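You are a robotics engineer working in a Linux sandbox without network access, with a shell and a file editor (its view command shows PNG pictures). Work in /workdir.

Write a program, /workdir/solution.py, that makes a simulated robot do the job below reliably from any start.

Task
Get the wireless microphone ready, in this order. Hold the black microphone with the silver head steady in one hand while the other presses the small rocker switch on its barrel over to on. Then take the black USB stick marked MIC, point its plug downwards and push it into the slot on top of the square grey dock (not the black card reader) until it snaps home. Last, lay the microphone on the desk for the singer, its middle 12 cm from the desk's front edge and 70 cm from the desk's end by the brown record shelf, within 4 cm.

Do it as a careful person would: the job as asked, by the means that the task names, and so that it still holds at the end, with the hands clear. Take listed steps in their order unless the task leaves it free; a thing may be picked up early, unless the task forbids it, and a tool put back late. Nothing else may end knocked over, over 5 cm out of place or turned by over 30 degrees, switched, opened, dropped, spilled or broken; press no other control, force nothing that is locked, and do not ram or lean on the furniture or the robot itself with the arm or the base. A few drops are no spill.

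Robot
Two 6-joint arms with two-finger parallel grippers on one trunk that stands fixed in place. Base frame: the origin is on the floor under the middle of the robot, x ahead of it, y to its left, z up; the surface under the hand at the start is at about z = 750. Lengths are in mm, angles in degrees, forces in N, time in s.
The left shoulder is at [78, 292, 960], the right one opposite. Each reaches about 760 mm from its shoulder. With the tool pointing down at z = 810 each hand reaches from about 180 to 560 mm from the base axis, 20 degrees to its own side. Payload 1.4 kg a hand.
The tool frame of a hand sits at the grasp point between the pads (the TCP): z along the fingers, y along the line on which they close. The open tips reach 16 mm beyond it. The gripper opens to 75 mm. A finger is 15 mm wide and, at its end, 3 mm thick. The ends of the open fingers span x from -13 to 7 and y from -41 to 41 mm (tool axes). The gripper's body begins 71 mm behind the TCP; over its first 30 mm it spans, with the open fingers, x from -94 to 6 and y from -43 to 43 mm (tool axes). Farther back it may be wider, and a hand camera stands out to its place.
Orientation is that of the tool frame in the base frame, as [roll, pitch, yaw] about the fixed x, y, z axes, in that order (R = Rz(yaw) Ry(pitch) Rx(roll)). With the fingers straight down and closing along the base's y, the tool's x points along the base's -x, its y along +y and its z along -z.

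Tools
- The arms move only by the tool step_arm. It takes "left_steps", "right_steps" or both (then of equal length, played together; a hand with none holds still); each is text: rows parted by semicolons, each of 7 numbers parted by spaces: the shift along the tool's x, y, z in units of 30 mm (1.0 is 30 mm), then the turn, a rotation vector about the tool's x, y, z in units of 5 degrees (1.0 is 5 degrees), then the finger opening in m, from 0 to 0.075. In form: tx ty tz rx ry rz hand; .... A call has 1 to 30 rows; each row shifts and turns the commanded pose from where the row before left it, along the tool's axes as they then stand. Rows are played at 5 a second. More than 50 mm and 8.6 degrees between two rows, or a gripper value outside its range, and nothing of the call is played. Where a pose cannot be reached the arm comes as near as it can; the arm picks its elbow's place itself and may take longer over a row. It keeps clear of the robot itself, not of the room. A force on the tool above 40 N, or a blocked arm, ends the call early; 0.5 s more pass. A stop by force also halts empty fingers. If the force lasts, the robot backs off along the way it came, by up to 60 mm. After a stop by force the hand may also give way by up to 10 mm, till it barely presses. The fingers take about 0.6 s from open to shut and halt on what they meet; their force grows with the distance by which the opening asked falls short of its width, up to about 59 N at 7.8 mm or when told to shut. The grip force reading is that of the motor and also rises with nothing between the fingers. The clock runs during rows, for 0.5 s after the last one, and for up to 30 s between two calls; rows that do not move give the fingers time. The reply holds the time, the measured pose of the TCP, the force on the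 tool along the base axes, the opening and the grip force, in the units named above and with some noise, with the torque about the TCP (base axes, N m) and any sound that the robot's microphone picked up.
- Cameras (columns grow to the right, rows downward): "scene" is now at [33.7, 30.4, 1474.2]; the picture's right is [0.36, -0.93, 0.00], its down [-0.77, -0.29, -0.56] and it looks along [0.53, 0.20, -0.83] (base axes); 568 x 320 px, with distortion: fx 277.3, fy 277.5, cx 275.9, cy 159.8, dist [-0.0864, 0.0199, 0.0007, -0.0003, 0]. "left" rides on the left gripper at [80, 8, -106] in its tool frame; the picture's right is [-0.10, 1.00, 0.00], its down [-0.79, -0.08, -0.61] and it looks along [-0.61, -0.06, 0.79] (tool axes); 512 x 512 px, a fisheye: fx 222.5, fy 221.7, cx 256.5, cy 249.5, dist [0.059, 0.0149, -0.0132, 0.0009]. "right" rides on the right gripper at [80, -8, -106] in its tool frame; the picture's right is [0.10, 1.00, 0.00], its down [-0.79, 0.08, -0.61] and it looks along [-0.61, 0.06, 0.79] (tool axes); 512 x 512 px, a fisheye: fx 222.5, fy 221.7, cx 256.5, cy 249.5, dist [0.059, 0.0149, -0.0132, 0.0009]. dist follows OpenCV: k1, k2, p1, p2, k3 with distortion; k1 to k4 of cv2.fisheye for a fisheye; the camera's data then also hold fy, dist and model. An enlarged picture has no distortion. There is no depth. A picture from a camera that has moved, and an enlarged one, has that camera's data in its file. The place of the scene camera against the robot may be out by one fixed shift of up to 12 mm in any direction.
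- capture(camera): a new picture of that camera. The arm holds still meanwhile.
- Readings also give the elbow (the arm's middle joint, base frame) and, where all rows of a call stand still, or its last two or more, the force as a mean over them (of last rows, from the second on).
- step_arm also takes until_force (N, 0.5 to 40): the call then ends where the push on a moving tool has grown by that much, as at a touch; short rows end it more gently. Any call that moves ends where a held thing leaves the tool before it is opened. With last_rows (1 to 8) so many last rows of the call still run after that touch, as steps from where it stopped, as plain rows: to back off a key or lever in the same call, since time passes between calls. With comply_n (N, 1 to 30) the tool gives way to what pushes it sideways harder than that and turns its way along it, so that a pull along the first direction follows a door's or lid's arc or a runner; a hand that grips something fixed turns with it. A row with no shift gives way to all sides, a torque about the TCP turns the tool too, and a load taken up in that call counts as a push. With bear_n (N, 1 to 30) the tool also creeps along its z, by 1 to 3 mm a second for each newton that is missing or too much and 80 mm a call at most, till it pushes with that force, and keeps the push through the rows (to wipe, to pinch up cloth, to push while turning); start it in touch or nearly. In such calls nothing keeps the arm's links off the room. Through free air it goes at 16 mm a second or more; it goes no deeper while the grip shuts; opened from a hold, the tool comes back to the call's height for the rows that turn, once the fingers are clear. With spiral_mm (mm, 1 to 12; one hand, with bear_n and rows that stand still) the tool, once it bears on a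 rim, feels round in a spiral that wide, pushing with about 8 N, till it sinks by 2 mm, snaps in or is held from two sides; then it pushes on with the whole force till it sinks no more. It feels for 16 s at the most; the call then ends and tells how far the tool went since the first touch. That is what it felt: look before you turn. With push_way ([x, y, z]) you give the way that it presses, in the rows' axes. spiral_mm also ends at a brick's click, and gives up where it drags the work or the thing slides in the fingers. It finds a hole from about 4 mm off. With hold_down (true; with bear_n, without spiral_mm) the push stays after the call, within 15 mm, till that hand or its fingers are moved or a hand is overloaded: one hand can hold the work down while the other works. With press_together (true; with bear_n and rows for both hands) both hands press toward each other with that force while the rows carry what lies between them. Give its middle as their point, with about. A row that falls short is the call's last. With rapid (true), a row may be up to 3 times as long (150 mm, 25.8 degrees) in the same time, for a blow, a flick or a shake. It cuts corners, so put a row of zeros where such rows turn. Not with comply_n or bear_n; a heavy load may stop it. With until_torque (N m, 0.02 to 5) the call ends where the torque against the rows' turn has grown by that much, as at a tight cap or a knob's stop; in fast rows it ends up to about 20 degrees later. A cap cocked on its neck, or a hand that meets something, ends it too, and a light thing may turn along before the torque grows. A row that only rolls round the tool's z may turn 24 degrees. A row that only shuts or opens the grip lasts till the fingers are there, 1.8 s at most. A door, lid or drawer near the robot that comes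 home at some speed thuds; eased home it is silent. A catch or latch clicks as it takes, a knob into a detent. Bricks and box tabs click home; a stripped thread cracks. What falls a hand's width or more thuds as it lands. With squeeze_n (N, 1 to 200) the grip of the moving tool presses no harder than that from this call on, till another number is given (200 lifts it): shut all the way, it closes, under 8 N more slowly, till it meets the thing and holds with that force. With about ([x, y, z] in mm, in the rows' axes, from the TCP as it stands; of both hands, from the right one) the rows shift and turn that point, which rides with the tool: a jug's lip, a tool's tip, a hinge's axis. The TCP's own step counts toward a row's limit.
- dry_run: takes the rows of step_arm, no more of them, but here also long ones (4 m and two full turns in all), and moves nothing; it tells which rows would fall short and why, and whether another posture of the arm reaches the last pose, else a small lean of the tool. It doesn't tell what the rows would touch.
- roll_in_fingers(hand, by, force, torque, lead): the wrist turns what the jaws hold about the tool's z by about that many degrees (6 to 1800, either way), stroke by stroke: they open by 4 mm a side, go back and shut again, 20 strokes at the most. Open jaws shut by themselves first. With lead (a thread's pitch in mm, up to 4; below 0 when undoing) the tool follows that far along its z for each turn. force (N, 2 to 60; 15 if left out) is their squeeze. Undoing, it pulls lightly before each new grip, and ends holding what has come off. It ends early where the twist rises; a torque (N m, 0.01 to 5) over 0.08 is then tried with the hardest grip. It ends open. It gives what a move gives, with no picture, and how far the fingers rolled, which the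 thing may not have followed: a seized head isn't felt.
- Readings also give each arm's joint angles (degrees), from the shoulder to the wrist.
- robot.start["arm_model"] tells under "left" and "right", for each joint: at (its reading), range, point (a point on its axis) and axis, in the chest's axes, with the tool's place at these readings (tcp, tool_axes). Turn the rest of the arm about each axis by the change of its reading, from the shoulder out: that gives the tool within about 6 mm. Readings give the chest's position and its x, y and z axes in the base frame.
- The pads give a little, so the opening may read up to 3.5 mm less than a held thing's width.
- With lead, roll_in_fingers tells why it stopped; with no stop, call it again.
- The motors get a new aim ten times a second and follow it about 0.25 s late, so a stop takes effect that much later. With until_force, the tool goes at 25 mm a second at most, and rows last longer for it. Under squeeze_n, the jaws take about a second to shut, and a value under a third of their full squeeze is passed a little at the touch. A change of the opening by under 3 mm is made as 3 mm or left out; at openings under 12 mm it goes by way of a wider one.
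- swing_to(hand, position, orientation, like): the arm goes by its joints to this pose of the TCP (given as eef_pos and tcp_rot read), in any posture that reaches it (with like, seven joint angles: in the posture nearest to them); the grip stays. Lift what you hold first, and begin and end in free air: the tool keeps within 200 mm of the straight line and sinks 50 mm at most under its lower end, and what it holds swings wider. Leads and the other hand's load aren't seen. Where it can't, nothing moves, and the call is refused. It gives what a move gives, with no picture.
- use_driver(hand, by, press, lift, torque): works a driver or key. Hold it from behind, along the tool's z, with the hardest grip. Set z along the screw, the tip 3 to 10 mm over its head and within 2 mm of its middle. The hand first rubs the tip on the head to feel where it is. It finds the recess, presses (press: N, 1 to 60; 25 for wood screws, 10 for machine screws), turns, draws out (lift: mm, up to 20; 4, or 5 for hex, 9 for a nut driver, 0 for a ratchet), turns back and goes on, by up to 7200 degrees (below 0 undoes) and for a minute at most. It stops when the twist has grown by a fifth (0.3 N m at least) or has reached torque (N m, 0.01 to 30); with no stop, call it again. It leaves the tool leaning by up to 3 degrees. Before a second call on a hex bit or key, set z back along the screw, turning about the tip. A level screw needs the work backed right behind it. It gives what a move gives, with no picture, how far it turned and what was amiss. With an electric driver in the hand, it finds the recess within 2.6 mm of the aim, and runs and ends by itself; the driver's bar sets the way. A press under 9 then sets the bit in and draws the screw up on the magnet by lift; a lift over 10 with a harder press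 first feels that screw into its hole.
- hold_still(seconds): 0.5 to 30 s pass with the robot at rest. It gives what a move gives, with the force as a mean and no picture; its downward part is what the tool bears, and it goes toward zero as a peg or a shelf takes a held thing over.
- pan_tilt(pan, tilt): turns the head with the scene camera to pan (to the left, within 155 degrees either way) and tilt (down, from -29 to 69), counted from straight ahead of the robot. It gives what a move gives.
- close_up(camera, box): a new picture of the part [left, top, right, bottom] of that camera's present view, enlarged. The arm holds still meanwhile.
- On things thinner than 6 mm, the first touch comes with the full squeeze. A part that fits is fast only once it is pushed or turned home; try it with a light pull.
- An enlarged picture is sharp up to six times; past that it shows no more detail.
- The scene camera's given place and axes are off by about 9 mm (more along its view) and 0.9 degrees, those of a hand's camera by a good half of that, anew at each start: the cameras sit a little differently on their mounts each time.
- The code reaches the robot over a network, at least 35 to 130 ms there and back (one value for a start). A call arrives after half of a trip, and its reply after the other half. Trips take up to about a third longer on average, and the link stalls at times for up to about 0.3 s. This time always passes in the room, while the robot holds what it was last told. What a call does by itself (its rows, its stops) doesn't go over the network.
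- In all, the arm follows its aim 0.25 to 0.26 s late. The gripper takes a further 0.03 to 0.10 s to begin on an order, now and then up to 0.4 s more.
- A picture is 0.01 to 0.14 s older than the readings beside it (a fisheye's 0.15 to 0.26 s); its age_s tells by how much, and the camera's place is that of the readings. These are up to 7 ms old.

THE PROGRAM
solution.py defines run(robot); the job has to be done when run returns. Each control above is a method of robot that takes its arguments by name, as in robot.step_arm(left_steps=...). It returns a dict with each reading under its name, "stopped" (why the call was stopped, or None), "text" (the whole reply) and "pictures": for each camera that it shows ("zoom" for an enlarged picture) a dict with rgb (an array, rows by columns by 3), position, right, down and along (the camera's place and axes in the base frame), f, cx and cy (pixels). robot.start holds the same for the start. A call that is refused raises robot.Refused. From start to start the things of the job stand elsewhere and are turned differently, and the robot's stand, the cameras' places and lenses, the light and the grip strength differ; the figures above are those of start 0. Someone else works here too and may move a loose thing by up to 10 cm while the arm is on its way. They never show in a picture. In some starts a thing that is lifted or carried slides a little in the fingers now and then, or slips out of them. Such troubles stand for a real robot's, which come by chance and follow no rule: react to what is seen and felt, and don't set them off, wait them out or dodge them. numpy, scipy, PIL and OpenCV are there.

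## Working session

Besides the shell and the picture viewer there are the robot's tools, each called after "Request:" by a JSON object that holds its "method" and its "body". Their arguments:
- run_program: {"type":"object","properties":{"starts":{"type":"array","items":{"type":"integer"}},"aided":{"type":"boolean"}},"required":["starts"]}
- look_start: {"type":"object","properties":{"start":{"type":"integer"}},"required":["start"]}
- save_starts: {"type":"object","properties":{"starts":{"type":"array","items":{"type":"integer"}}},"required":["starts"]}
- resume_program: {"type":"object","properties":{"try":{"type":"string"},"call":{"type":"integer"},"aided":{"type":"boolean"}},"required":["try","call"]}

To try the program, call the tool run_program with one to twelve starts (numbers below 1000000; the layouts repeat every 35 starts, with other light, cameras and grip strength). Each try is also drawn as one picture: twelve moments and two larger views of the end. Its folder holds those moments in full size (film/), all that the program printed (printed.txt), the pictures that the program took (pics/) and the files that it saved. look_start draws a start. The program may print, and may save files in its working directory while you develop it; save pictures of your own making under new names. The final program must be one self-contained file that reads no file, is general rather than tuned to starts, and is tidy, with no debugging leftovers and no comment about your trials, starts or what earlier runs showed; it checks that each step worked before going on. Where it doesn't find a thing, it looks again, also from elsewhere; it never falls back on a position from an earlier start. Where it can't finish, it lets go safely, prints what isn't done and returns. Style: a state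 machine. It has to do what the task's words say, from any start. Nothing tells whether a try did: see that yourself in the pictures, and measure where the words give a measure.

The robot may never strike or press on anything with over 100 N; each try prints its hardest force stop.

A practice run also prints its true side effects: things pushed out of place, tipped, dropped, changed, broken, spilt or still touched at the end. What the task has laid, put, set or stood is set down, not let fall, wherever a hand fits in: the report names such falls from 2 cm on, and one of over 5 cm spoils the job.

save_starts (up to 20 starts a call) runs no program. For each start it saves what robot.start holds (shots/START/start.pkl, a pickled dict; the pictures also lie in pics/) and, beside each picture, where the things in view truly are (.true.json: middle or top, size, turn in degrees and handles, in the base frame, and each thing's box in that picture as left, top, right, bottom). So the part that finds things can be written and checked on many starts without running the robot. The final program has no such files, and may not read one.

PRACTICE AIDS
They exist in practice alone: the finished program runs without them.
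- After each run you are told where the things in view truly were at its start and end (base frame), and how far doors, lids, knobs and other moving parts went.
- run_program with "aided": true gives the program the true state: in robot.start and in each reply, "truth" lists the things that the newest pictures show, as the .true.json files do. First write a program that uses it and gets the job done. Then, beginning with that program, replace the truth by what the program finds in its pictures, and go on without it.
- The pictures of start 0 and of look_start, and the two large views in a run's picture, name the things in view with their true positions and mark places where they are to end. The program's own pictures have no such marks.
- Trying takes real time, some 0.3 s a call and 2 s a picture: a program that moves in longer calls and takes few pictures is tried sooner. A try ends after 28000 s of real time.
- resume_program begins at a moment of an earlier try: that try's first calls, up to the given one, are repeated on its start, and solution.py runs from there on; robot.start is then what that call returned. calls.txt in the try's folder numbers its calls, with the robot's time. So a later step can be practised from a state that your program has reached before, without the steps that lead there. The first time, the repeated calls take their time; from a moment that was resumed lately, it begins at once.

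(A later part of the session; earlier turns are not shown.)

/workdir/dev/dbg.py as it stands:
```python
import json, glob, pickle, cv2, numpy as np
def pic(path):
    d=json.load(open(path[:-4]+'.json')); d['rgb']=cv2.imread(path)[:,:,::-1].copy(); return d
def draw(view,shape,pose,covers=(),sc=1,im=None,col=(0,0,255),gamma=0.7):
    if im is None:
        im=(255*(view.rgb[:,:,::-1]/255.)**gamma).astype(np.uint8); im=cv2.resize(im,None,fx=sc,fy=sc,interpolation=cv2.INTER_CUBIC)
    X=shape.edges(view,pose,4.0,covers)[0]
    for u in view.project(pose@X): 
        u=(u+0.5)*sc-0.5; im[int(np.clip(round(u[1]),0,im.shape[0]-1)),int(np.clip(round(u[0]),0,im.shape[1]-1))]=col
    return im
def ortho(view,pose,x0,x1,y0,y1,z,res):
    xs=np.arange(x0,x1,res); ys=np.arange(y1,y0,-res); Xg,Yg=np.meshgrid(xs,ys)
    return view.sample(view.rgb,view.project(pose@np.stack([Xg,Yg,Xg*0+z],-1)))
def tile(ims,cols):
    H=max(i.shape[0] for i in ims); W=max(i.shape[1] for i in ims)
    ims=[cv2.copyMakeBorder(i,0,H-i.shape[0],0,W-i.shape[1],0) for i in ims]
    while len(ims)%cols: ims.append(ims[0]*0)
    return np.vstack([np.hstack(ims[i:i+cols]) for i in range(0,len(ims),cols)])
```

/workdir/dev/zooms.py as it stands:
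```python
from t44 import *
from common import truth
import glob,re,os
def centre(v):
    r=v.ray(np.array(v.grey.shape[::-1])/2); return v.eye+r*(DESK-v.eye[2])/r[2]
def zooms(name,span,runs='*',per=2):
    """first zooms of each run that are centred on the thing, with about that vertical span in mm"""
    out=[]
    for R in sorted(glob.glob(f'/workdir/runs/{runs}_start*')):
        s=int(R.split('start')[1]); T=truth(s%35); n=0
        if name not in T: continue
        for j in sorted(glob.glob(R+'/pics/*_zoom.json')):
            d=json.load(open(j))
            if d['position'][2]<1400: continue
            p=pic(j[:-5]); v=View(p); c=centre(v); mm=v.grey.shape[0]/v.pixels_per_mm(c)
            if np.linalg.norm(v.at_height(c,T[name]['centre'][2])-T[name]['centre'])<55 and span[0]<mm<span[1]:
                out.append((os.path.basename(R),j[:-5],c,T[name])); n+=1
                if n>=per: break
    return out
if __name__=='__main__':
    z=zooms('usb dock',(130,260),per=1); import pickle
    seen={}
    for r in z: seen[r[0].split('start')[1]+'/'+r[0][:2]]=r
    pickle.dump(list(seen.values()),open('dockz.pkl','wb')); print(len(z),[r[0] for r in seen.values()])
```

```bash
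cd /workdir && cat src/p3* src/p4*
```

```text
# ---------------------------------------------------------------- the things

def lathe(*profile):
    """Points of a round body about the x axis, from (x, radius) pairs."""
    return np.array([(x, *r * heading(a)[:2]) for x, r in profile for a in range(0, 360, 10)])


def printed(corners, height, tone):
    return np.array([(x, y, height) for x, y in corners]), lambda points: UP, tone


def oblong(left, right, low, high):
    return [(left, low), (right, low), (right, high), (left, high)]


def arc(x, half_x, half_y, first, last):
    return [(x + half_x * heading(a)[0], half_y * heading(a)[1]) for a in np.linspace(first, last, 17)]


# The microphone: x runs to its head, z to its switch.
MIC = Shape([(lathe((-97.5, 12.5), (-96.8, 14), (-95, 14.6), (5, 16.6)), BLACK), (lathe((4, 16.6), (44, 20.7)), BLACK),
             (lathe((44, 22.4), (48.5, 25.6), (81, 25.6), (98, 16), (101.5, 8)), None)],
            [(lathe((44, 21)), lambda points: unit(points * [0, 1, 1]), BY_BLACK)] * 2)
MIC_BODY = Balls.along(((-84, 0, 0, 16), (40, 0, 0, 21), 10), ((62, 0, 0, 26), (74, 0, 0, 26), 2))
SWITCH = np.array([-21.5, 0.0, 19.0])
PRESS_POINT = np.array([-15.0, -1.0, 22.0])
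MIC_WEIGHT, MIC_BALANCE = 2.1, 15 * AHEAD


def rocker(angle):
    """The switch as it stands out of the barrel, with its I and O."""

    def on_top(corners):
        return Pose((-21.5, 0, 15.8), turn(angle * LEFT)) @ [(x, y, 5.2) for x, y in corners]

    foot = [(x, y, 16.2) for x, y in oblong(-29.3, -13.7, -4.1, 4.1)]
    marks = (oblong(2.4, 5.4, -0.28, 0.28), LIGHT), (arc(-4, 1.5, 1.5, 0, 339), LIGHT), (arc(-4, 0.8, 0.8, 0, 339), DARK)
    return Shape([(np.vstack([on_top(oblong(-7.7, 7.7, -3.8, 3.8)), foot]), EITHER)],
                 [(on_top(line), lambda points: UP, tone) for line, tone in marks] * 2)


SWITCH_OFF, SWITCH_ON = rocker(-10), rocker(10)

# The stick: x runs to its plug, z out of its label.
LETTER_M = [(5.5, 4.6), (3.7, 4.6), (3.7, -3.1), (1.7, 4.6), (0.2, 4.6), (-1.9, -3.1), (-1.9, 4.6), (-3.6, 4.6),
            (-3.6, -4.6), (-0.9, -4.6), (0.9, 2.1), (2.8, -4.6), (5.5, -4.6)]
LETTER_C = arc(-13, -4.75, 4.85, 32, 328) + arc(-13, -2.6, 3.05, 328, 32)
STICK_CASE, STICK_PLUG = rounded_box([-27, -9.5, -4.5], [15, 9.5, 4.5], 1.5), rounded_box([14, -6, -2.25], [27, 6, 2.25])
STICK = Shape([(STICK_CASE, DARK), (STICK_PLUG, EITHER)],
              [printed(letter, 4.6, LIGHT) for letter in (LETTER_M, oblong(-7.25, -5.35, -4.6, 4.6), LETTER_C)])
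STICK_CLOSE = Shape([(STICK_CASE, EITHER), (STICK_PLUG, EITHER)], STICK.marks)
COLOURED_STICK = Shape(STICK.solids)
STICK_BODY = Balls.along(((-20, 0, 0, 10), (20, 0, 0, 10), 5))

# The dock: its origin is the slot, y runs to its back, away from the words "label to back".
SLOT = [printed(oblong(-6.4, 6.4, -2.6, 2.6), 0, DARK)]
WORDS = [printed(oblong(left, right, -23.1, -19.5), 0, LIGHT) for left, right in ((-19.4, -5.3), (-2.7, 2.8), (5.3, 19.2))]
DOCK = Shape([(rounded_box([-35, -35, -27.5], [35, 35, 0], 5.7), EITHER)], SLOT * 4 + WORDS * 2)
SEAMS = [(flat((0, 0, 0), yaw) @ [(35, y, z) for y, z in oblong(-29, 29, -19.8, -18.4)], lambda points, yaw=yaw: heading(yaw), DARK)
         for yaw in (0, 90, 180, 270)]
DOCK_CLOSE = Shape(DOCK.solids, SLOT * 4 + WORDS + SEAMS)
DOCK_BODY = Balls.along(*[((-23, y, -13, 14), (23, y, -13, 14), 4) for y in (-23, -8, 8, 23)])


def mic_lying(place, yaw, roll=0.0):
    return flat((place[0], place[1], DESK + 21.5), yaw) @ Pose(R=turn(-4 * LEFT) @ turn(roll * AHEAD))


def stick_lying(place, yaw, roll=0):
    return flat((place[0], place[1], DESK + (9.5 if roll % 180 else 4.5)), yaw) @ Pose(R=turn(roll * AHEAD))


def roll_of(pose):
    return np.degrees(np.arctan2(pose.R[2, 1], pose.R[2, 2]))


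def patch(view, pose, left, right, low, high, height):
    """The colours on an oblong of a thing."""
    x, y = np.meshgrid(np.linspace(left, right, 24), np.linspace(low, high, 8))
    points = np.stack([x, y, np.full_like(x, height)], axis=-1)
    return view.sample(view.rgb, view.project(pose @ points)).reshape(-1, 3).astype(float)


def find_switch(view, mic, state, covers, span):
    """The microphone, slid and rolled (by up to span) to where its switch is seen; and how well that fits."""
    guesses = [mic @ Pose(R=turn(roll * AHEAD)) for roll in range(-span, span + 1, 8)]
    guesses = [guess for guess in guesses if guess.R[:, 2] @ unit(view.eye - guess @ SWITCH) > 0.25
               and view.shows(view.project(guess @ SWITCH), 50)]
    fits = [refine(view, state, start, guess, (4, 1, 1, 4, 0.3, 0.3), covers, reaches=(0.7, 0.5, 0.3))
            for guess in guesses for start in search(view, state, [guess], 4, covers, grain=0.2)]
    return max(fits, key=lambda fit: fit[1], default=(mic, 0.0))


def switch_roll(view, mic):
    """How far the lying microphone is rolled, by the lump that its switch makes on the barrel. If that is hidden, a guess:
    a rolling microphone stops where its switch meets the desk."""
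    toward = mic.inv() @ view.eye
    rolls = np.degrees(np.arctan2(-toward[1], toward[2]) + np.arcsin(np.linspace(-1, 1, 41)))
    top = SWITCH + [(x, y, 0) for x in range(-5, 6) for y in range(-3, 4)]
    levels = np.array([[view.sample(view.level, view.project(mic @ Pose(along * AHEAD, turn(roll * AHEAD)) @ top)).mean()
                        for along in (-17, 0, 17)] for roll in rolls])
    steps = levels[:, 1:2] - levels[:, ::2]
    lump = np.maximum(steps.min(axis=1), -steps.max(axis=1))
    return rolls[lump.argmax()] if lump.max() > 1.2 else 135.0


def find_mic(view, place):
    """Only a black barrel with a lighter head counts."""
    guesses = [mic_lying(view.at_height(place, DESK + 21.5), yaw) for yaw in range(0, 360, 8)]
    mic, score = recognise(view, MIC, guesses, (20, 20, 20, 0.1, 1.5, 4), 70)
    mic = Pose(view.at_height(mic.p, DESK + 21.5), mic.R)
    barrel, head = (np.percentile(patch(view, mic, *span, -8, 8, 0), share) for span, share in (((-90, 30), 80), ((58, 88), 50)))
    return mic, score if barrel < min(0.8 * head, 0.45 * np.percentile(view.grey, 70)) else 0.0


def magnification(view, mic):
    """How much larger than life the desk looks, as the camera's given height is not exact; by the microphone's length."""
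    seen = lying = mic_lying(mic.p, bearing(mic.R[:, 0]))
    for _ in range(3):
        seen, _ = refine(view, MIC, seen, Pose(seen.p, lying.R), (60, 60, 60, 0.1, 0.3, 4))
    return np.clip((view.eye - lying.p)[2] / (view.eye - seen.p)[2], 0.97, 1.04)


def find_stick(view, place):
    """Only a black stick counts. It shows the right label, or that faces away and its outline fits all the better."""
    best, score = None, 0.0
    for roll in (0, 180, 90, -90):
        guesses = [stick_lying(place, yaw, roll) for yaw in range(0, 360, 10)]
        stick, fit = recognise(view, STICK, guesses, (20, 20, 15, 1, 1, 5), 18) if abs(roll) != 90 else \
            recognise(view, STICK, guesses, (20, 15, 20, 1, 5, 1), 18)
        fit -= 0.12 if roll else 0
        top = patch(view, flat(stick.p, bearing(stick.R[:, 0])), -24, 12, -3, 3, guesses[0].p[2] - DESK).max(axis=1)
        lettered = np.ptp(np.percentile(top, [15, 85])) > 0.2 * np.median(view.grey)
        if np.percentile(top, 15) < 0.42 * np.median(view.grey) and lettered == (roll == 0) and fit > score:
            best, score = stick_lying(view.at_height(stick.p, guesses[0].p[2]), bearing(stick.R[:, 0]), roll), fit
        if score > 0.75:
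            break
    return best, score


def find_coloured_stick(view, place):
    guesses = [stick_lying(view.at_height(place, DESK + 7), yaw) for yaw in range(0, 360, 10)]
    stick, fit = recognise(view, COLOURED_STICK, guesses, (20, 20, 15, 1, 1, 5), 12)
    return stick_lying(view.at_height(stick.p, DESK + 4.5), bearing(stick.R[:, 0])), fit


def find_dock(view, place):
    """Only a box with words beside its slot counts, and not a black one."""
    tilts = [np.zeros(3)] + [18 * heading(way) for way in range(0, 360, 60)]
    guesses = [flat(view.at_height(place, DESK + 18) + 11 * UP, yaw).moved(0, by) for yaw in range(0, 360, 10) for by in tilts]
    starts = search(view, DOCK, guesses, 45, keep=3, grain=1.0)
    fits = [locate(view, DOCK, Pose(view.at_height(start.p, DESK + 32), start.R), (1.5, 1.5, 8, 10, 10, 4), 3, tries=20)
            for start in starts]
    dock, score = max(fits, key=lambda fit: fit[1])
    black = np.median(patch(view, dock, -20, 20, 6, 26, 0)) < 0.25 * np.percentile(view.grey, 70)
    height = DESK + 27.5 * dock.R[2, 2] + 33 * np.abs(dock.R[2, :2]).sum()
    return Pose(view.at_height(dock.p, height), dock.R), 0.0 if black else score


# ---------------------------------------------------------------- the desk, from the head's camera

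def disc(mm, cell):
    return cv2.getStructuringElement(cv2.MORPH_ELLIPSE, (int(mm / cell) | 1,) * 2)


class Desk:
    """The desk's top as seen from above: its corner by the shelf, and what is dark or coloured on it."""

    CELL = 3.0

    def __init__(self, view, corner=None):
        x, y = np.meshgrid(np.arange(100, 1300, self.CELL), np.arange(-700, 800, self.CELL), indexing="ij")
        self.grid = np.stack([x, y, np.full_like(x, DESK)], axis=-1)
        uv = view.project(self.grid)
        shown = view.shows(uv)
        self.corner = corner or self.find_corner(np.log(view.sample(view.grey, uv) + 25), shown)
        rgb = view.sample(view.rgb, uv).astype(np.float32)
        light, tint = rgb.max(axis=2), np.log(rgb + 10) - np.log(rgb + 10).mean(axis=2, keepdims=True)
        bare = cv2.blur(cv2.morphologyEx(light, cv2.MORPH_CLOSE, np.ones((41, 41))), (9, 9))
        self.on_top = shown & (self.margin(self.grid) > 4)
        self.darkness = np.clip(1 - light / np.maximum(bare, 1), 0, 1) * self.on_top
        self.black = (light < 0.33 * np.percentile(light[self.on_top], 70)) & self.on_top
        self.tint = cv2.blur(tint - np.median(tint[self.on_top], axis=0), (5, 5))

    def find_corner(self, level, shown):
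        """The corner's frame: x runs along the front edge away from the shelf's end, y into the desk."""
        slope = np.stack(np.gradient(cv2.GaussianBlur(level, (0, 0), 1.2)), axis=-1)
        strong = shown & (np.hypot(slope[..., 0], slope[..., 1]) > 0.02)
        places, slope = self.grid[strong][:, :2], slope[strong]

        def brightest_step(angles, chosen):
            lines = []
            for angle in angles:
                normal = heading(angle)[:2]
                rise = slope[chosen] @ normal
                rise = np.clip(rise, 0, 0.2) * (rise > 0.95 * np.hypot(*slope[chosen].T))
                votes = np.convolve(np.bincount((places[chosen] @ normal + 2000).astype(int), rise, 4000), np.hanning(11), "same")
                lines.append((votes.max(), angle, votes.argmax() - 1999.5))
            return max(lines)[1:]

        inward, front = brightest_step(np.arange(-80, 10, 0.5), np.hypot(*places.T) < 1000)
        depth = places @ heading(inward)[:2] - front
        along, end = brightest_step(np.arange(-3, 3.1, 0.5) + inward - 90, (depth > 10) & (depth < 350))
        corner = np.linalg.solve([heading(inward)[:2], heading(along)[:2]], [front, end])
        return flat((*corner, DESK), inward - 90)

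    def margin(self, points):
        """How far points lie inside the front edge and the end."""
        return (self.corner.inv() @ points)[..., :2].min(axis=-1)

    def spots(self, length, width, count, last, grey=False):
        """The places within reach that look most like a black or grey oblong of that size. The pose in which it was
        last seen, if there is one, and the places near that come first."""
        near = np.s_[40:250, 60:410]
        grid, darkness = self.grid[near], self.darkness[near]
        likeness = np.exp(-((darkness - 0.6) / 0.2) ** 2) if grey else np.minimum(darkness, 0.6)
        u, v = np.mgrid[-40:41, -40:41] * self.CELL
        merit = np.zeros_like(likeness)
        for c, s, _ in map(heading, range(0, 180, 12)):
            beyond = np.maximum(np.abs(u * c + v * s) - length / 2, np.abs(v * c - u * s) - width / 2)
            body, ring = beyond < 0, (beyond > 4) & (beyond < 10 + width / 3)
            merit = np.maximum(merit, cv2.filter2D(likeness, -1, np.float32(body / body.sum() - ring / ring.sum())))
        merit *= self.on_top[near]
        if last:
            yield last.p
            merit *= np.exp(-np.linalg.norm(grid - last.p, axis=-1) / 400)
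        for _ in range(count):
            place = grid.reshape(-1, 3)[merit.argmax()]
            yield place
            merit[np.linalg.norm(grid - place, axis=-1) < length * 0.6] = 0

    def coloured(self, point):
        """For red, green and blue: the place near a point that has the most of it."""
        near = self.on_top & (np.linalg.norm(self.grid - point, axis=-1) < 230)
        return self.grid[near][self.tint[near].argmax(axis=0)]

    def clutter(self, known):
        """Black things other than the known ones, as balls; wide ones count as taller."""
        found = Balls()
        for width, radius, stride in ((24, 13, 4), (130, 38, 10)):
            core = cv2.erode(cv2.morphologyEx(self.black.astype(np.uint8), cv2.MORPH_OPEN, disc(width, self.CELL)),
                             disc(1.5 * radius, self.CELL))
            centres = self.grid[::stride, ::stride][core[::stride, ::stride] > 0] + radius * UP
            centres = centres[(cdist(centres, known.centres) - known.radii).min(axis=1) > 16]
            found += Balls(centres, np.full(len(centres), radius))
        return found


# ---------------------------------------------------------------- moving and looking

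class Setback(Exception):
    """A step did not work out."""


class Thing:
    """Something of the job. Its place is where it lies, or where it lay before a hand took it."""

    def __init__(self, name, shape, body=None, place=None):
        self.name, self.shape, self.body, self.place = name, shape, body, place
        self.holder = None

    @property
    def landmarks(self):
        """The points that a picture of it should take in: those of its fitted parts that no fingers hide."""
        points = np.vstack([points for points, tone in self.shape.solids if tone])
        return np.maximum(points, -45) if self.holder else points

    @property
    def pose(self):
        return self.holder.pose @ self.holder.hold if self.holder else self.place

    def balls(self):
        return self.body.at(self.pose) if self.pose else Balls()

    def outline(self, doubt):
        """The shape to fit. Once its place is nearly known, edges count whatever is behind them."""
        if self.shape is DOCK and doubt < 30:
            return DOCK_CLOSE
        return STICK_CLOSE if self.shape is STICK and doubt < 8 else self.shape


class Link:
    """The robot, with its newest readings."""

    def __init__(self, robot):
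        self.robot, self.readings, self.sounds = robot, robot.start, ""

    def call(self, control, **arguments):
        try:
            reply = getattr(self.robot, control)(**arguments)
< truncated lines 293-317 >
...iddle = np.clip((uv.min(axis=0) + uv.max(axis=0)) / 2, half, size - half)
        while whole.model == "fisheye" and np.hypot(*(np.abs(middle - whole.centre) + half)) > 0.48 * size[0]:
            middle += 0.05 * (whole.centre - middle)  # the lens's rim cannot be enlarged
        box = [int(edge) for edge in (*(middle - half), *(middle + half))]
        return self.call("close_up", camera=camera, box=box)["pictures"]["zoom"]


FINGER_POINT = np.array([(x, y, z) for z, ends, thickness in ((16, (5.8, -5.5), 2.6), (-9.9, (6.2, -27.3), 6.8))
                         for x in ends for y in (0.1, thickness)])
FINGER_ROOT = np.vstack([FINGER_POINT[4:] + 0.7 * UP, [(x, y, -68) for x in (8, -88) for y in (0, 30)]])
FINGER = np.vstack([FINGER_POINT, FINGER_ROOT])


def pair(corners, opening):
    """A part of a finger, on both fingers."""
    return [(corners + [0, opening / 2, 0]) * [1, sign, 1] for sign in (-1, 1)]


class Arm:
    """One arm. Its readings are off by a shift and a turn, which each sight of a known thing measures anew."""

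    def __init__(self, link, side):
        self.link, self.side = link, side
        self.view = View(link.readings["pictures"][side], self.reading.inv())
        self.shift, self.turn = np.zeros(3), np.zeros(3)
        self.lens_shift = None
        self.aim, self.astray, self.asked_opening = self.reading, True, 75.0
        self.way, self.lead = np.zeros(6), np.zeros(6)
        self.thing = self.hold = self.grip = None

    @property
    def reading(self):
        angles = Rotation.from_euler("xyz", self.link.readings[self.side + "_tcp_rot"], degrees=True)
        return Pose(self.link.readings[self.side + "_eef_pos"], angles.as_matrix())

    @property
    def pose(self):
        return self.reading.moved(self.shift, self.turn)

    @property
    def opening(self):
        return self.link.readings[self.side + "_opening"]

    def joints(self, pose=None):
        """The joint angles as they read now, or as they will read in a pose."""
        joints = joints_for(self.side, self.reading if pose is None else pose.moved(-self.shift, -self.turn))
        if joints is None:
            raise Setback(f"the {self.side} arm cannot reach that far")
        return joints

    def pose_at(self, joints):
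        return tool_at(self.side, joints).moved(self.shift, self.turn)

    def balls(self):
        return hand_body(self.opening).at(self.pose)

    def take(self, thing):
        """The pads have centred the thing and squared it to them. The grip stays as taken, the hold as last seen."""
        hold = self.pose.inv() @ thing.pose
        axis, kept = (hold.R[:, 0], AHEAD + UP) if thing.shape is MIC else (hold.R[:, np.abs(hold.R[1]).argmax()], LEFT)
        self.hold = self.grip = hold.moved(-hold.p * LEFT, np.degrees(np.cross(axis, unit(axis * kept))))
        self.thing, thing.holder = thing, self

    def release(self, opening):
        if self.thing and self.thing.holder is self:
            self.thing.holder = None
        self.thing = None
        self.fingers(opening)

    def forget_bearings(self):
        self.shift, self.turn = np.zeros(3), np.zeros(3)

    def rows(self, aims):
        """The rows that lead through these aims."""
        rows = []
        for goal in aims:
            for aim in self.aim.line_to(goal, 48, 8.3):
                shift, by = self.aim.way_to(aim)
                numbers = (*(shift @ self.aim.R / 30), *(by @ self.aim.R / 5), self.asked_opening / 1000)
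                rows.append(" ".join(f"{number:.5f}" for number in numbers))
                self.aim = aim
        return rows

    def send(self, aims):
        """Rows count from the commanded pose. While that is unknown, as after a stop, a swing on the spot sets it first."""
        if self.astray:
            place, angles, joints = (self.link.readings[self.side + name] for name in ("_eef_pos", "_tcp_rot", "_joint angles"))
            here = self.reading
            with suppress(Setback):
                self.link.call("swing_to", hand=self.side, position=list(place), orientation=list(angles), like=list(joints))
                self.aim, self.astray = here, False
        self.link.play({self: aims})

    def push(self, point, force):
        """By how much the soft joints' aims must lead to press with a force at a point of the tool."""
        return levers(self.side, self.joints(), point) @ force / STIFFNESS

    def burden(self, joints):
        """The same to carry the microphone."""
        loaded = self.thing and self.thing.shape is MIC
        return levers(self.side, joints, self.hold @ MIC_BALANCE) @ UP * MIC_WEIGHT / STIFFNESS if loaded else np.zeros(6)

    def follow(self, route, pushes=None):
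        """Goes through joint angles, one set a row. Each joint's aim leads by its friction, by what it has lacked and by
        its share of the load and of a push."""
        aims, last = [], self.joints()
        for joints, push in zip(route, pushes or [0] * len(route)):
            moving = np.abs(joints - last) > FRICTION / 4
            self.way, last = np.where(moving, np.sign(joints - last), self.way), np.where(moving, joints, last)
            aim = joints + FRICTION * self.way + self.lead + self.burden(joints) + push
            aims.append(tool_at(self.side, np.clip(aim, JOINT_LOW - 8 * np.eye(6)[2], JOINT_HIGH)))
        self.send(aims + aims[-1:] * (1 if pushes else 2))

    def learn(self, joints):
        """Adds to the lead of the joints that have stopped short of these angles."""
        miss = joints - self.joints()
        most = np.array([0.2, 0.8, 0.8, 2.4, 2.4, 1.2])
        self.lead = np.clip(self.lead + 0.7 * np.clip(miss, -2, 2) * (miss * self.way > 0), -most, most)

    def move(self, goal, step=15.0, within=4.0, tries=4):
        """In a straight line, with corrections till the fingertips are that near their place."""
        for attempt in range(tries):
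            if attempt:
                self.learn(self.joints(goal))
            self.follow([self.joints(pose) for pose in self.pose.line_to(goal, step)])
            miss = np.linalg.norm(self.pose @ TIP - goal @ TIP)
            if miss < within:
                break
        if miss > 35:
            raise Setback(f"the {self.side} hand does not get where it is sent")

    def relax(self):
        """Puts each joint's aim in the middle of its friction."""
        self.way[:] = 0
        self.follow([self.joints()])

    def nudge(self, point, shift):
        """Moves a point of the tool a little with the light joints. The aim is only shifted, as turns come in coarse
        steps; the shoulder's share of that is lost in its friction."""
        joints, light = self.joints(), [0, 2, 3]
        change, arms = np.zeros(6), levers(self.side, joints, point)[light]
        change[light] = np.linalg.solve(arms @ arms.T + 0.3 * np.eye(3), arms @ shift)  # damped: elbow and wrist can line up
        change /= max(1, np.abs(change).max() / 2)
        way = np.where(np.abs(change) > FRICTION / 8, np.sign(change), self.way)
        change += 0.8 * FRICTION * (way - self.way)
        change[1], self.way = -change[2] - change[3], way
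        self.send([self.aim.moved(change @ levers(self.side, joints, WRIST))] * 2)

    def trim(self, point, place, within, tries=8):
        """Brings a point of the tool the last millimetres to its place."""
        for _ in range(tries):
            miss = place - self.pose @ point
            if np.linalg.norm(miss * [1, 1, 0.4]) < within:
                break
            self.nudge(point, 0.8 * miss)

    def touch_down(self, goal):
        """Comes to a pose at the desk by way of a light touch, which tells the true height."""
        lowest = min(-12, DESK - 7 - (goal @ TIP)[2])
        self.follow([self.joints(goal.moved(height * UP)) for height in np.arange(12, lowest, -3)])
        self.relax()
        height = (self.pose @ [TIP, HEEL])[:, 2].min() - DESK
        if height > 22:
            raise Setback(f"the {self.side} hand has met something above the desk")
        say("touch", round(height, 1))
        self.shift[2] -= height
        if np.linalg.norm(self.pose @ TIP - goal @ TIP) < 10:
            self.trim(TIP, goal @ TIP, 1.2, tries=4)
        if np.linalg.norm(self.pose @ TIP - goal @ TIP) > 4:
            self.move(goal, step=3, within=2.5)

    def travel(self, goal, obstacles):
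        """By the joints, in an arch as high as the obstacles ask. An empty hand wants the more room the farther it is
        from the ends of its way; a held thing stays low."""
        first, last = self.joints(), self.joints(goal)
        self.lead = np.zeros(6)
        body = hand_body(self.opening) + Balls(TIP[None], np.array([8.0]))
        if self.thing:
            body += self.thing.body.at(self.hold)

        def room(pose):
            return min(body.at(pose).gap(obstacles), body.at(pose).height())

        def spare(pose):
            wanted = [tight - 3 + (0 if self.thing else np.linalg.norm(pose.p - end) / 6) for end, tight in ends]
            return room(pose) - min(40, *wanted)

        routes, ends = [], [(pose.p, room(pose)) for pose in (self.pose, goal)]
        count = 4 + int(max(np.abs(last - first).max() / 6, self.pose.gap_to(goal)[0] / (16 if self.thing else 30)))
        for arch in (0, 3, 6, 10, 15, 22):
            route = [first + (last - first) * s - np.eye(6)[1] * arch * min(1, 4 * s, 4 - 4 * s)
                     for s in np.linspace(0, 1, count + 1)[1:]]
            routes.append((min(spare(self.pose_at(joints)) for joints in route), -arch, route))
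            if routes[-1][0] >= 0:
                break
        lacking, _, route = max(routes)
        say("travel", self.side, _, round(lacking), [round(tight) for _, tight in ends])
        if lacking < -45:
            raise Setback(f"the {self.side} hand has no free way")
        self.follow(route)
        if self.pose.gap_to(goal)[0] > 6:
            self.move(goal)

    def fingers(self, opening):
        self.asked_opening = opening
        self.send([self.aim] * 5)

    def look(self, points, margin):
        """An enlarged picture of the points, from the hand as it is believed to stand."""
        picture = self.link.enlarge(self.side, self.view, self.pose.inv() @ points, margin)
        return View(picture, self.pose @ Pose(np.zeros(3) if self.lens_shift is None else self.lens_shift) @ self.reading.inv())

    def covers(self):
        """What the fingers and the thing in them hide."""
        held = [self.thing.pose @ points for points, _ in self.thing.shape.solids] if self.thing else []
        return [self.pose @ points for points in pair(FINGER, self.opening)] + held

    def fingertips(self):
        """The fingers' points, as a thing to look at."""
        parts = (FINGER_POINT, DARK), (FINGER_ROOT, None)
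        shape = Shape([(points, tone) for part, tone in parts for points in pair(part, self.opening)])
        return Thing(self.side + " fingers", shape, place=self.pose)

    def camera_error(self):
        """How well the open fingers are seen, and how far the camera then sits from its given place."""
        seen, score = self.behold(self.fingertips(), 12, 0.4)
        return score, TIP - self.pose.inv() @ (seen @ TIP)

    def adopt(self, seen, believed):
        """Puts the difference between a thing as seen and as believed down to the arm's readings."""
        self.shift, self.turn = self.reading.way_to(believed @ seen.inv() @ self.pose)

    def behold(self, thing, doubt, twist, covers=(), faint=False):
        """Where a thing is seen that is within doubt (mm) and about twist (degrees) of where it is believed to be; and
        how well it fits."""
        self.link.call("hold_still", seconds=0.5)
        shape, holder = thing.outline(doubt), thing.holder
        if holder and holder is not self:
            fingers = [(holder.hold.inv() @ points, None) for points in pair(FINGER, holder.opening)]
            shape = Shape(shape.solids + fingers, shape.marks)
        view = self.look(thing.pose @ thing.landmarks, 12 + doubt)
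        if faint or shape is DOCK_CLOSE:
            view.boost(thing.pose.p)
        axes = np.array([0.05 if thing.shape is MIC else 1, 1, 1])
        seen, score = locate(view, shape, thing.pose, (*[doubt / 3] * 3, *(twist * axes)), doubt, covers)
        if score < 0.65 and doubt < 30:
            wider = 2 * twist + (0 if thing.holder else 2)
            farther, fit = locate(view, shape, thing.pose, (*[doubt / 3 + 4] * 3, *(wider * axes)), doubt + 12, covers)
            seen, score = (farther, fit) if fit > max(score + 0.15, 0.6) else (seen, score)
        return seen, score

    def observe(self, thing, doubt, twist, covers=()):
        seen, score = self.behold(thing, doubt, twist, covers)
        if score < (0.66 if doubt > 30 else 0.35):
            raise Setback(f"the {self.side} hand does not see the {thing.name} where it should be")
        return seen

    def sight(self, thing, doubt, twist):
        """Takes the arm's bearings from a thing."""
        self.adopt(self.observe(thing, doubt, twist, self.covers()), thing.pose)

    def guide(self, other, doubt):
        """Gives the other arm its bearings against the stick in this hand: each camera looks at the other hand's part.
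        A look tells places across its line of sight best, and turns about it. False if neither look has found anything."""
        aside = (self.pose.inv() @ (other.pose @ LENS))[1]
        hiding = [(self.hold.inv() @ finger, None) for finger in pair(FINGER, self.opening) if np.sign(finger[0, 1]) * aside > 40]
        stick = Thing("stick", Shape(STICK_CLOSE.solids + hiding), place=self.thing.pose)
        known = np.zeros((2, 3, 3))
        for viewer, least in ((other, 0.84), (self, 0.7)):
            if viewer is other:
                seen, fit = other.behold(stick, doubt, 2 + doubt / 15, other.covers(), faint=True)
            else:
                fingers, fit = self.behold(other.fingertips(), doubt, 2 + doubt / 10, self.covers())
                seen = other.pose @ fingers.inv() @ stick.pose
            if fit > least and (not known.any() or stick.pose.gap_to(seen)[0] < doubt + 3):
                line = unit(stick.pose.p - viewer.pose @ LENS)
                told = np.array([np.eye(3) - 0.9 * np.outer(line, line), np.outer(line, line) + 0.15 * np.eye(3)])
                known += told
                change = np.linalg.solve(known, told @ np.array(stick.pose.way_to(seen))[..., None])[..., 0]
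                other.adopt(stick.pose.moved(*change), stick.pose)
                doubt = min(doubt, 16)
        say("guide", other.shift, other.turn)
        return known.any()

    def gauge_hold(self, doubt):
        """Finds how the thing sits in the fingers, between which it can slide and pivot."""
        twist = 0.4 + 0.7 * doubt * np.abs(self.hold.R[1])
        self.hold = self.pose.inv() @ self.observe(self.thing, doubt, twist, self.covers()[:2])
```

```bash
cd /workdir && cat src/p5* && cat dev/e91.py && cat dev/debug.py && cat dev/t98.py
```

```text
# ---------------------------------------------------------------- choosing poses

SINGERS_PLACE = np.array([700.0, 120.0, 0.0])  # from the desk's corner by the shelf
SHADE = 280  # how far ahead the robot's own shadow lies on the desk
PARKED = {side: leaning(-UP, -AHEAD, 0, np.zeros(3), np.array(place))
          for side, place in (("left", (250, 470, 1030)), ("right", (230, -500, 1030)))}


def optimise(merit, low, high, draws=250):
    """The values between low and high with the best merit, by random draws that close in; and that merit."""
    dice = np.random.default_rng(0)
    low, high = np.array(low, float), np.array(high, float)
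    best, top = None, -np.inf
    for width, count in ((None, draws), (0.25, 150), (0.1, 150), (0.04, 150)):
        for _ in range(count):
            values = np.clip(dice.normal(best, width * (high - low)), low, high) if width else dice.uniform(low, high)
            value = merit(*values)
            if value > top:
                best, top = values, value
    return best, top


def backdrop(lens, points, desk, obstacles):
    """How far the lines of sight past these points keep from all that is not bare, lit desk."""
    sight = unit(points - lens)
    behind = points + sight * ((DESK - points[:, 2]) / np.minimum(sight[:, 2], -0.3))[:, None]
    lines = np.linspace(points, behind, 5)[1:].reshape(-1, 3)
    return min(Balls(lines, np.zeros(len(lines))).gap(obstacles), desk.margin(behind).min(), behind[:, 0].min() - SHADE,
               300 * (-sight[:, 2].max() - 0.45))


def plan_gauging(side, swing, desk, obstacles):
    """Where a hand's camera has the bare desk behind the open fingers."""
    fingers = np.array([(0, y, z) for y in (-40, 40) for z in (16, -10)])

    def tool(x, y):
        place = np.array([x, y, DESK + 70])
        return leaning(-UP, heading(bearing(SHOULDERS[side] - place) + swing), 0, TIP, place)

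    def merit(x, y):
        pose = tool(x, y)
        return min(3 * room_for(side, 66, obstacles, pose), backdrop(pose @ LENS, pose @ fingers, desk, obstacles))

    return tool(*optimise(merit, (280, -300), (560, 300))[0])


def mic_grip(lean, along):
    """The tool across the barrel and leant toward its tail, with the tips below the axis."""
    return leaning(-UP, -AHEAD, lean, TIP, np.array([along + lean / 3, 0, -14.0]))


def neck_grip(lean):
    """The same between the switch and the head, and so shallow that the hand can tilt about the barrel."""
    return leaning(-UP, -AHEAD, lean, TIP, np.array([-3 + lean / 5, 0, -8 - lean / 10]))


def lifted(mic):
    """Just off the desk; the head is held higher, as it sags."""
    return mic.moved(40 * UP, -8 * np.cross(UP, mic.R[:, 0]))


def plan_rest(thing, obstacles):
    """A place near a thing's own with room to lay it down."""
    places = [thing.place.moved((x, y, 0)) for x in range(-30, 31, 10) for y in range(-30, 31, 10)]
    return max(places, key=lambda place: min(thing.body.at(place).gap(obstacles), 25) - thing.place.gap_to(place)[0] / 4)


def plan_laying(mic, grip, place, desk, obstacles):
    """How the microphone is best turned at a place."""

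    def laid(yaw):
        return mic.moved((place - mic.p) * [1, 1, 0], yaw * UP)

    def merit(yaw):
        body = MIC_BODY.at(laid(yaw))
        room = min(room_for("left", 60, obstacles, laid(yaw) @ grip.inv()), body.gap(obstacles), desk.margin(body.centres).min())
        return min(room, 20) - abs(yaw) / 20

    return laid(max(range(-60, 91, 5), key=merit))


def plan_press(mic, hold, desk, obstacles):
    """Where the left hand offers the microphone, and the right hand's pose on the end of its switch."""
    left, right = hand_body(32).at(hold.inv()), hand_body(3)

    def poses(x, y, yaw, roll, twist, tilt, lean):
        offered = lifted(mic.moved((x, y, 0), yaw * UP) @ Pose(R=turn((roll - roll_of(mic)) * AHEAD)))
        return offered, offered @ Pose(PRESS_POINT, turn(tilt * LEFT)) @ leaning(-UP, heading(twist - 90), lean, FINGER_END, np.zeros(3))

    def merit(*values):
        offered, tool = poses(*values)
        reach = min(slack("left", offered @ hold.inv()), slack("right", tool, tool.moved(60 * UP)))
        if reach < 0:
            return reach - 100
        body = MIC_BODY.at(offered)
        way = body + MIC_BODY.at(mic.line_to(offered, np.hypot(*values[:2]) / 1.9 + 1, 90)[0])
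        room = min(reach, left.at(offered).gap(right.at(tool)), right.at(tool).gap(obstacles), left.at(offered).height(),
                   way.gap(obstacles) + 15 - min(5, MIC_BODY.at(mic).gap(obstacles)), desk.margin(body.centres).min())
        behind = body.at(Pose(40 * unit(offered.p - tool @ LENS))).gap(obstacles)
        return min(room, 16) + min(behind, 15) / 5 - np.sum(np.abs(values) / (80, 80, 20, 10, 10, 8, 3))

    return poses(*optimise(merit, (-200, -200, -35, -20, -30, 0, -8), (80, 80, 35, 25, 30, 45, 30), 800)[0])


SEATED = Pose(15 * UP, np.column_stack([-UP, -AHEAD, LEFT]))  # the stick in the dock
PLUG = 27 * AHEAD
PAD = np.array([-3.0, 0.0, 11.5])
STAND_OFF = 45  # from where the right hand closes in on the offered stick
STEEP = 55  # the least lean at which a hand that points along the stick can take it off the desk


def tail_grip(side, lean):
    """The tool on the stick's tail, pointing to the plug and leant toward the side that a roll would turn up."""
    return Pose(R=turn(-side * AHEAD)) @ leaning(AHEAD, UP, lean, PAD, np.array([-13.0, 0, 0]))


def desk_grip(roll, camera, lean, along):
    """The tool across the stick as it lies, with its camera toward the plug (+1) or the tail (-1)."""
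    low = 9.5 if roll % 180 else 4.5
    grip = leaning(-UP, camera * AHEAD, lean, TIP, np.array([along, 0, -low]))
    return Pose(R=turn(-roll * AHEAD)) @ grip.moved(max(0.0, -low - (grip @ HEEL)[2]) * UP)


def room_for(side, opening, obstacles, tool, lift=70):
    """The least of the joints' slack and the hand's clearances, at a pose and above it."""
    reach = slack(side, tool, tool.moved(lift * UP))
    if reach < 0:
        return reach - 100
    hand = hand_body(opening).at(tool)
    return min(reach, hand.gap(obstacles), hand.height() + 12)


CORNERS = [(x, y, 0) for x in (-1, 1) for y in (-1, 1)]
HALF_CORNERS = [(x, y / 2, 0) for x, y, _ in CORNERS]  # less tilt across the slot, where room is short


def entering(corner, share, plug):
    """The stick with its plug at a place on the dock, tipped by a share of the tilt that makes a corner of the plug lead."""
    R = turn(np.cross(UP, corner) * 14 * share) @ SEATED.R
    return Pose(plug - R @ PLUG, R)


def upright(plug):
    return entering(CORNERS[0], 0, plug)


def corner_room(dock, corner, grip, obstacles):
    """The room for the right hand while this corner leads; its camera has to look down on the dock."""
    tool = entering(corner, 1, 0 * UP) @ grip
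    return min(room_for("right", 20, obstacles, dock @ tool, 15), ((tool @ LENS)[2] - 25) / 2)


def plan_corner(dock, hold, drift, tried, obstacles):
    """The corner that is to lead. The arm drags the plug more surely away from its shoulder; but the dock is dragged
    along, and should not drift farther."""
    wanted = (2 * heading(bearing(dock.p - SHOULDERS["right"])) - drift / 6) @ dock.R
    rooms = {corner: corner_room(dock, corner, hold.inv(), obstacles) for corner in CORNERS}
    if max(rooms.values()) < 5:
        rooms.update({corner: corner_room(dock, corner, hold.inv(), obstacles) for corner in HALF_CORNERS})
    roomy = [corner for corner, room in rooms.items() if room >= min(5, max(rooms.values()))]
    return max(roomy, key=lambda corner: min(rooms[corner], 8) + wanted @ corner - 1.5 * tried.count(corner))


def plan_insertion(dock, obstacles, up):
    """For each side of the stick, the right hand's best lean toward it, best first. The side that is up is taken
    straight off the desk."""
    plans = []
    for side in (0, 90, 180, -90):
        for lean in (STEEP,) if side == up else range(20, 56, 5):
            grip = tail_grip(side, lean)
            tipped = max(corner_room(dock, corner, grip, obstacles) for corner in CORNERS)
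            room = min(room_for("right", 20, obstacles, dock @ SEATED @ grip, 60), tipped + 2)
            plans.append((min(room, 20) - abs(lean - 30) / 4, side, lean))
    return sorted(plans, reverse=True)


def plan_handover(left_grip, right_grip, desk, obstacles):
    """Where the left hand offers the stick to the right one."""
    left, right = hand_body(20).at(left_grip), hand_body(54).at(right_grip)
    hands = left + right + right.at(Pose(-STAND_OFF * right_grip.R[:, 2])) + STICK_BODY
    tips = np.array([(0, y, z) for y in (-30, 30) for z in (16, -STAND_OFF)])

    def offered(x, y, height, yaw, pitch, roll):
        return flat((x, y, DESK + height), yaw) @ Pose(R=turn(pitch * LEFT) @ turn(roll * AHEAD))

    def merit(*values):
        stick = offered(*values)
        tool = stick @ right_grip
        reach = min(slack("left", stick @ left_grip), slack("right", tool, tool.moved(-STAND_OFF * tool.R[:, 2])))
        if reach < 0:
            return reach - 100
        body = hands.at(stick)
        room = min(reach, body.gap(obstacles) - 10, body.height() - 5, desk.margin(stick.p) / 3)
        sight = backdrop(stick @ left_grip @ LENS, tool @ tips, desk, obstacles)
        return min(room, 10) + min(room, 20) / 3 + min(sight, 25) / 3 - values[2] / 20

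    return offered(*optimise(merit, (300, -150, 25, -30, 0, -60), (500, 100, 110, 130, 75, 60), 1500)[0])


def plan_waiting(hold, desk, obstacles):
    """Where the right hand holds the stick low over the desk, well to the right of what the head has to see."""

    def tool(x, y, lean):
        plug = np.array([x, y, DESK + 45])
        return leaning(-UP, heading(bearing(SHOULDERS["right"] - plug)), lean, hold @ PLUG, plug)

    def merit(x, y, lean):
        pose = tool(x, y, lean)
        room = min(room_for("right", 20, obstacles, pose), STICK_BODY.at(pose @ hold).gap(obstacles) - 15, desk.margin(pose.p) - 50)
        return min(room, 12) - max(y + 280, 0) / 15 - x / 100

    return tool(*optimise(merit, (290, -400, 0), (460, -100, 35))[0])


def plan_putting_down(near, hold, desk, obstacles):
    """The right hand, leant as far as the desk lets it, with the plug or its fingers on the desk."""

    def tool(x, y, yaw):
        pose = leaning(-UP, heading(yaw), -38, HEEL, np.array([x, y, DESK]))
        return pose.moved(max(0.0, DESK - 4 - (pose @ hold @ PLUG)[2]) * UP)

    def merit(*values):
        pose = tool(*values)
        stick = pose @ hold
        room = min(room_for("right", 40, obstacles, pose), STICK_BODY.at(stick).gap(obstacles) - 20, desk.margin(stick.p) - 50)
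        return min(room, 10) - near.gap_to(stick)[0] / 40

    return tool(*optimise(merit, (260, -350, -90), (520, 50, 150), 500)[0])


def plan_move(stick, side, grip, wanted, desk, obstacles):
    """Where one hand should lay the stick for a wanted (side, grip) to take it; and the room that this leaves."""

    def laid(x, y, yaw):
        return stick_lying((x, y), yaw, round(roll_of(stick) / 90) * 90)

    def merit(*values):
        pose = laid(*values)
        room = min(room_for(side, 40, obstacles, pose @ grip), room_for(wanted[0], 40, obstacles, pose @ wanted[1]),
                   STICK_BODY.at(pose).gap(obstacles) - 20, desk.margin(pose.p) - 50)
        return min(room, 18) - np.dot(stick.gap_to(pose), (1 / 40, 1 / 30))

    values, top = optimise(merit, (*(stick.p[:2] - 200), -180), (*(stick.p[:2] + 200), 180), 800)
    return top, laid(*values)
Job.tidyings=0; Job.homes={}
_s=Job.survey
def survey(self):
    if not self.homes:
        import json,glob
        R=RESUME.rsplit('/',1)[0]+'/pics/'
        def pic(path):
            d=json.load(open(path+'.json')); d['rgb']=cv2.imread(path+'.png')[:,:,::-1].copy()
            for k in ('position','right','down','along'): d[k]=np.array(d[k],float)
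            return d
        w=View(pic(R+'009_scene')); z=View(pic(R+'011_zoom'))
        for colour,place in zip(("red","green","blue"),Desk(w).coloured(self.dock.place.p)):
            pose,score=find_coloured_stick(z,place); say('home',colour,score,pose.p,bearing(pose.R[:,0]))
            if score>0.6: self.homes[colour]=pose
    return _s(self)
Job.survey=survey
Job.check_place=lambda self:None


# ================================================================ debug hooks (dev only)
import pickle, time
np.set_printoptions(precision=1, suppress=True, linewidth=200)
FITS, SHEET = [], []
def _name(shape): return {id(S.solids[0]):n for S,n in ((MIC,'mic'),(STICK,'stick'),(STICK_CLOSE,'stick'),(DOCK,'dock'),(SWITCH_OFF,'off'),(SWITCH_ON,'on'))}.get(id(shape.solids[0]),'other')
def _pic(v): return dict(rgb=v.rgb,position=v.eye,right=v.axes[0],down=v.axes[1],along=v.axes[2],f=v.focal[0],cx=v.centre[0],cy=v.centre[1])
def note(view,shape,pose,score,guess=None,covers=(),spread=None,radius=None):
    im=(255*(view.rgb[:,:,::-1]/255.)**0.7).astype(np.uint8)
    for u in view.project(pose@shape.edges(view,pose,4.0,covers)[0]):
        if view.shows(u): im[int(round(u[1])),int(round(u[0]))]=(0,0,255)
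    cv2.putText(im,f'{len(FITS)} {_name(shape)} {score:.2f} t{LINK[0].readings["t"]:.0f}',(4,20),0,0.7,(255,255,0),2)
    cv2.imwrite(f'fit{len(FITS):02d}.png',im)
    g=guess or pose
    FITS.append(dict(name=_name(shape),pic=_pic(view),pose=(pose.p,pose.R),guess=(g.p,g.R),covers=list(covers),spread=spread,radius=radius,score=score,t=LINK[0].readings['t'],readings={k:v for k,v in LINK[0].readings.items() if k not in('pictures','truth','arm_model')}))
    if guess is not None: LOG.write(f'   fit {len(FITS)-1} {_name(shape)} {score:.2f} {guess.way_to(pose)[0]} {guess.way_to(pose)[1]}\n')
LOG=open('log.txt','w',buffering=1); LINK=[None]
_locate,_find_switch=locate,find_switch
def locate(view,shape,guess,spread,radius,covers=(),**k):
    pose,score=_locate(view,shape,guess,spread,radius,covers,**k)
    if view.rgb.shape[0]==512: note(view,shape,pose,score,guess,covers,spread,radius)
    return pose,score
def find_switch(view,mic,state,covers,span):
    r=_find_switch(view,mic,state,covers,span); note(view,state,*r,mic); return r
_call=Link.call
def _logged(self,control,**a):
    LINK[0]=self; r=_call(self,control,**a); self.count=getattr(self,'count',0)+1
    if 'truth' in r: self.truth={**getattr(self,'truth',{}),**{t['name']:t for t in r['truth']}}
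    seen=self.__dict__.setdefault('seen',{})
    for t in r.get('truth',()):
        if t['name'] in('wireless microphone','microphone receiver','usb dock') and np.linalg.norm(np.array(t['centre'])-seen.get(t['name'],0))>(4 if t['name']=='usb dock' else 8):
            seen[t['name']]=np.array(t['centre']); LOG.write(f"   T {t['name'].split()[-1]} {[int(x) for x in t['centre']]} yaw {t['yaw']} tilt {t.get('tilt')}\n")
    if 'left_eef_pos' in r and control!='hold_still':
        std=('eef_pos','tcp_rot','ft_force','moment','_opening','finger_force','joint angles','elbow','chest','head pan','joints allow','mean force')
        extra=[l for l in r['text'].split('\n') if not any(k in l[:30] for k in std) and not l.startswith('t:')]
        h='left' if 'left_steps' in a else 'right'; o={k:v for k,v in a.items() if 'steps' not in k}
        LOG.write(f"{self.count} {r['t']:.1f} {h[0]} n{a.get(h+'_steps','').count(';')+1} {o or ''} {r[h+'_eef_pos']} {r[h+'_tcp_rot']} F{r[h+'_ft_force']} o{r[h+'_opening']}/{r[h+'_finger_force']} {extra or ''}\n")
    return r
Link.call=_logged
def tr(job,tag,cam='left'):
    link=job.link
    if 'truth' not in link.robot.start: return
    link.call('capture',camera=cam); t=link.truth; m,s=t['wireless microphone'],t.get('microphone switch'); a=s['axis']; p=job.mic.pose
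    say(tag,'true',m['centre'],'tilt',m['tilt'],'roll',round(np.degrees(np.arcsin(a[2]/np.linalg.norm(a)))),'yaw',round(bearing(a))-90,'sw',s['centre'],s['now'],'| believed',p.p,'pitch',round(np.degrees(np.arcsin(p.R[2,0]))),'roll',round(roll_of(p)),'yaw',round(bearing(p.R[:,0])),'sw',p@SWITCH)
peek=note
def say(*a): LOG.write('# '+' '.join(str(x) for x in a)+'\n')
_G=globals(); SNAPS=[0]
class _P(pickle.Pickler):
    def persistent_id(self,o):
        if o is self.robot: return 'robot'
        if isinstance(o,(type,Shape,Balls)):
            for k,v in _G.items():
                if v is o and k[0]!='_' and k not in('Rotation',): return k
class _U(pickle.Unpickler):
    def persistent_load(self,k): return self.robot if k=='robot' else _G[k]
def _wrap(name):
    f=getattr(Job,name)
    def g(self):
        if not (RESUME and SNAPS[0]==0):
            with open(f'snap{SNAPS[0]}.pkl','wb') as fh: p=_P(fh); p.robot=self.link.robot; p.dump((self,name))
        LOG.write(f'== snap {SNAPS[0]} {name} call {getattr(self.link,"count",0)} t {self.link.readings["t"]}\n'); SNAPS[0]+=1
        try: return f(self)
        except Setback as e: LOG.write(f'!! {name}: {e}\n'); raise
    g.__name__=name; setattr(Job,name,g)
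RESUME=globals().get('RESUME')
if 'Job' in _G:
    _names=[n for n in Job.__dict__ if n[0]!='_']
    for _n in _names[_names.index('clear_hands'):]:
        if hasattr(Job.__dict__[_n],'__code__') and Job.__dict__[_n].__code__.co_argcount==1: _wrap(_n)
    if RESUME:
        def _init(self,robot):
            with open(RESUME,'rb') as fh: u=_U(fh); u.robot=robot; job,name=u.load()
            self.__dict__.update(job.__dict__); self.link.readings=robot.start if 'left_eef_pos' in robot.start else self.link.readings; LINK[0]=self.link
            self.clear_hands=lambda: (self.__dict__.pop('clear_hands'),getattr(self,globals().get('GOTO') or name))[1]
        Job.__init__=_init
_run=run
def run(robot):
    try: _run(robot)
    finally: pickle.dump(FITS,open('fits.pkl','wb'))
from zooms import *
from dbg import tile
import sys
R=sorted(glob.glob('/workdir/runs/'+sys.argv[1]+'*'))[0]; out=[]
for j in sorted(glob.glob(R+'/pics/*_scene.json')):
    v=View(pic(j[:-5])); x,y=np.meshgrid(np.arange(760,480,-0.7),np.arange(-190,-470,-0.7),indexing='ij')
    g=np.stack([x,y,np.full_like(x,757.)],-1); out.append(v.sample(v.rgb,v.project(g))[:,:,::-1].copy())
out+=[cv2.resize(cv2.imread(f),(400,400)) for f in sorted(glob.glob(R+'/fit*.png'))]
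cv2.imwrite('v.png',tile(out[:8],4))
```

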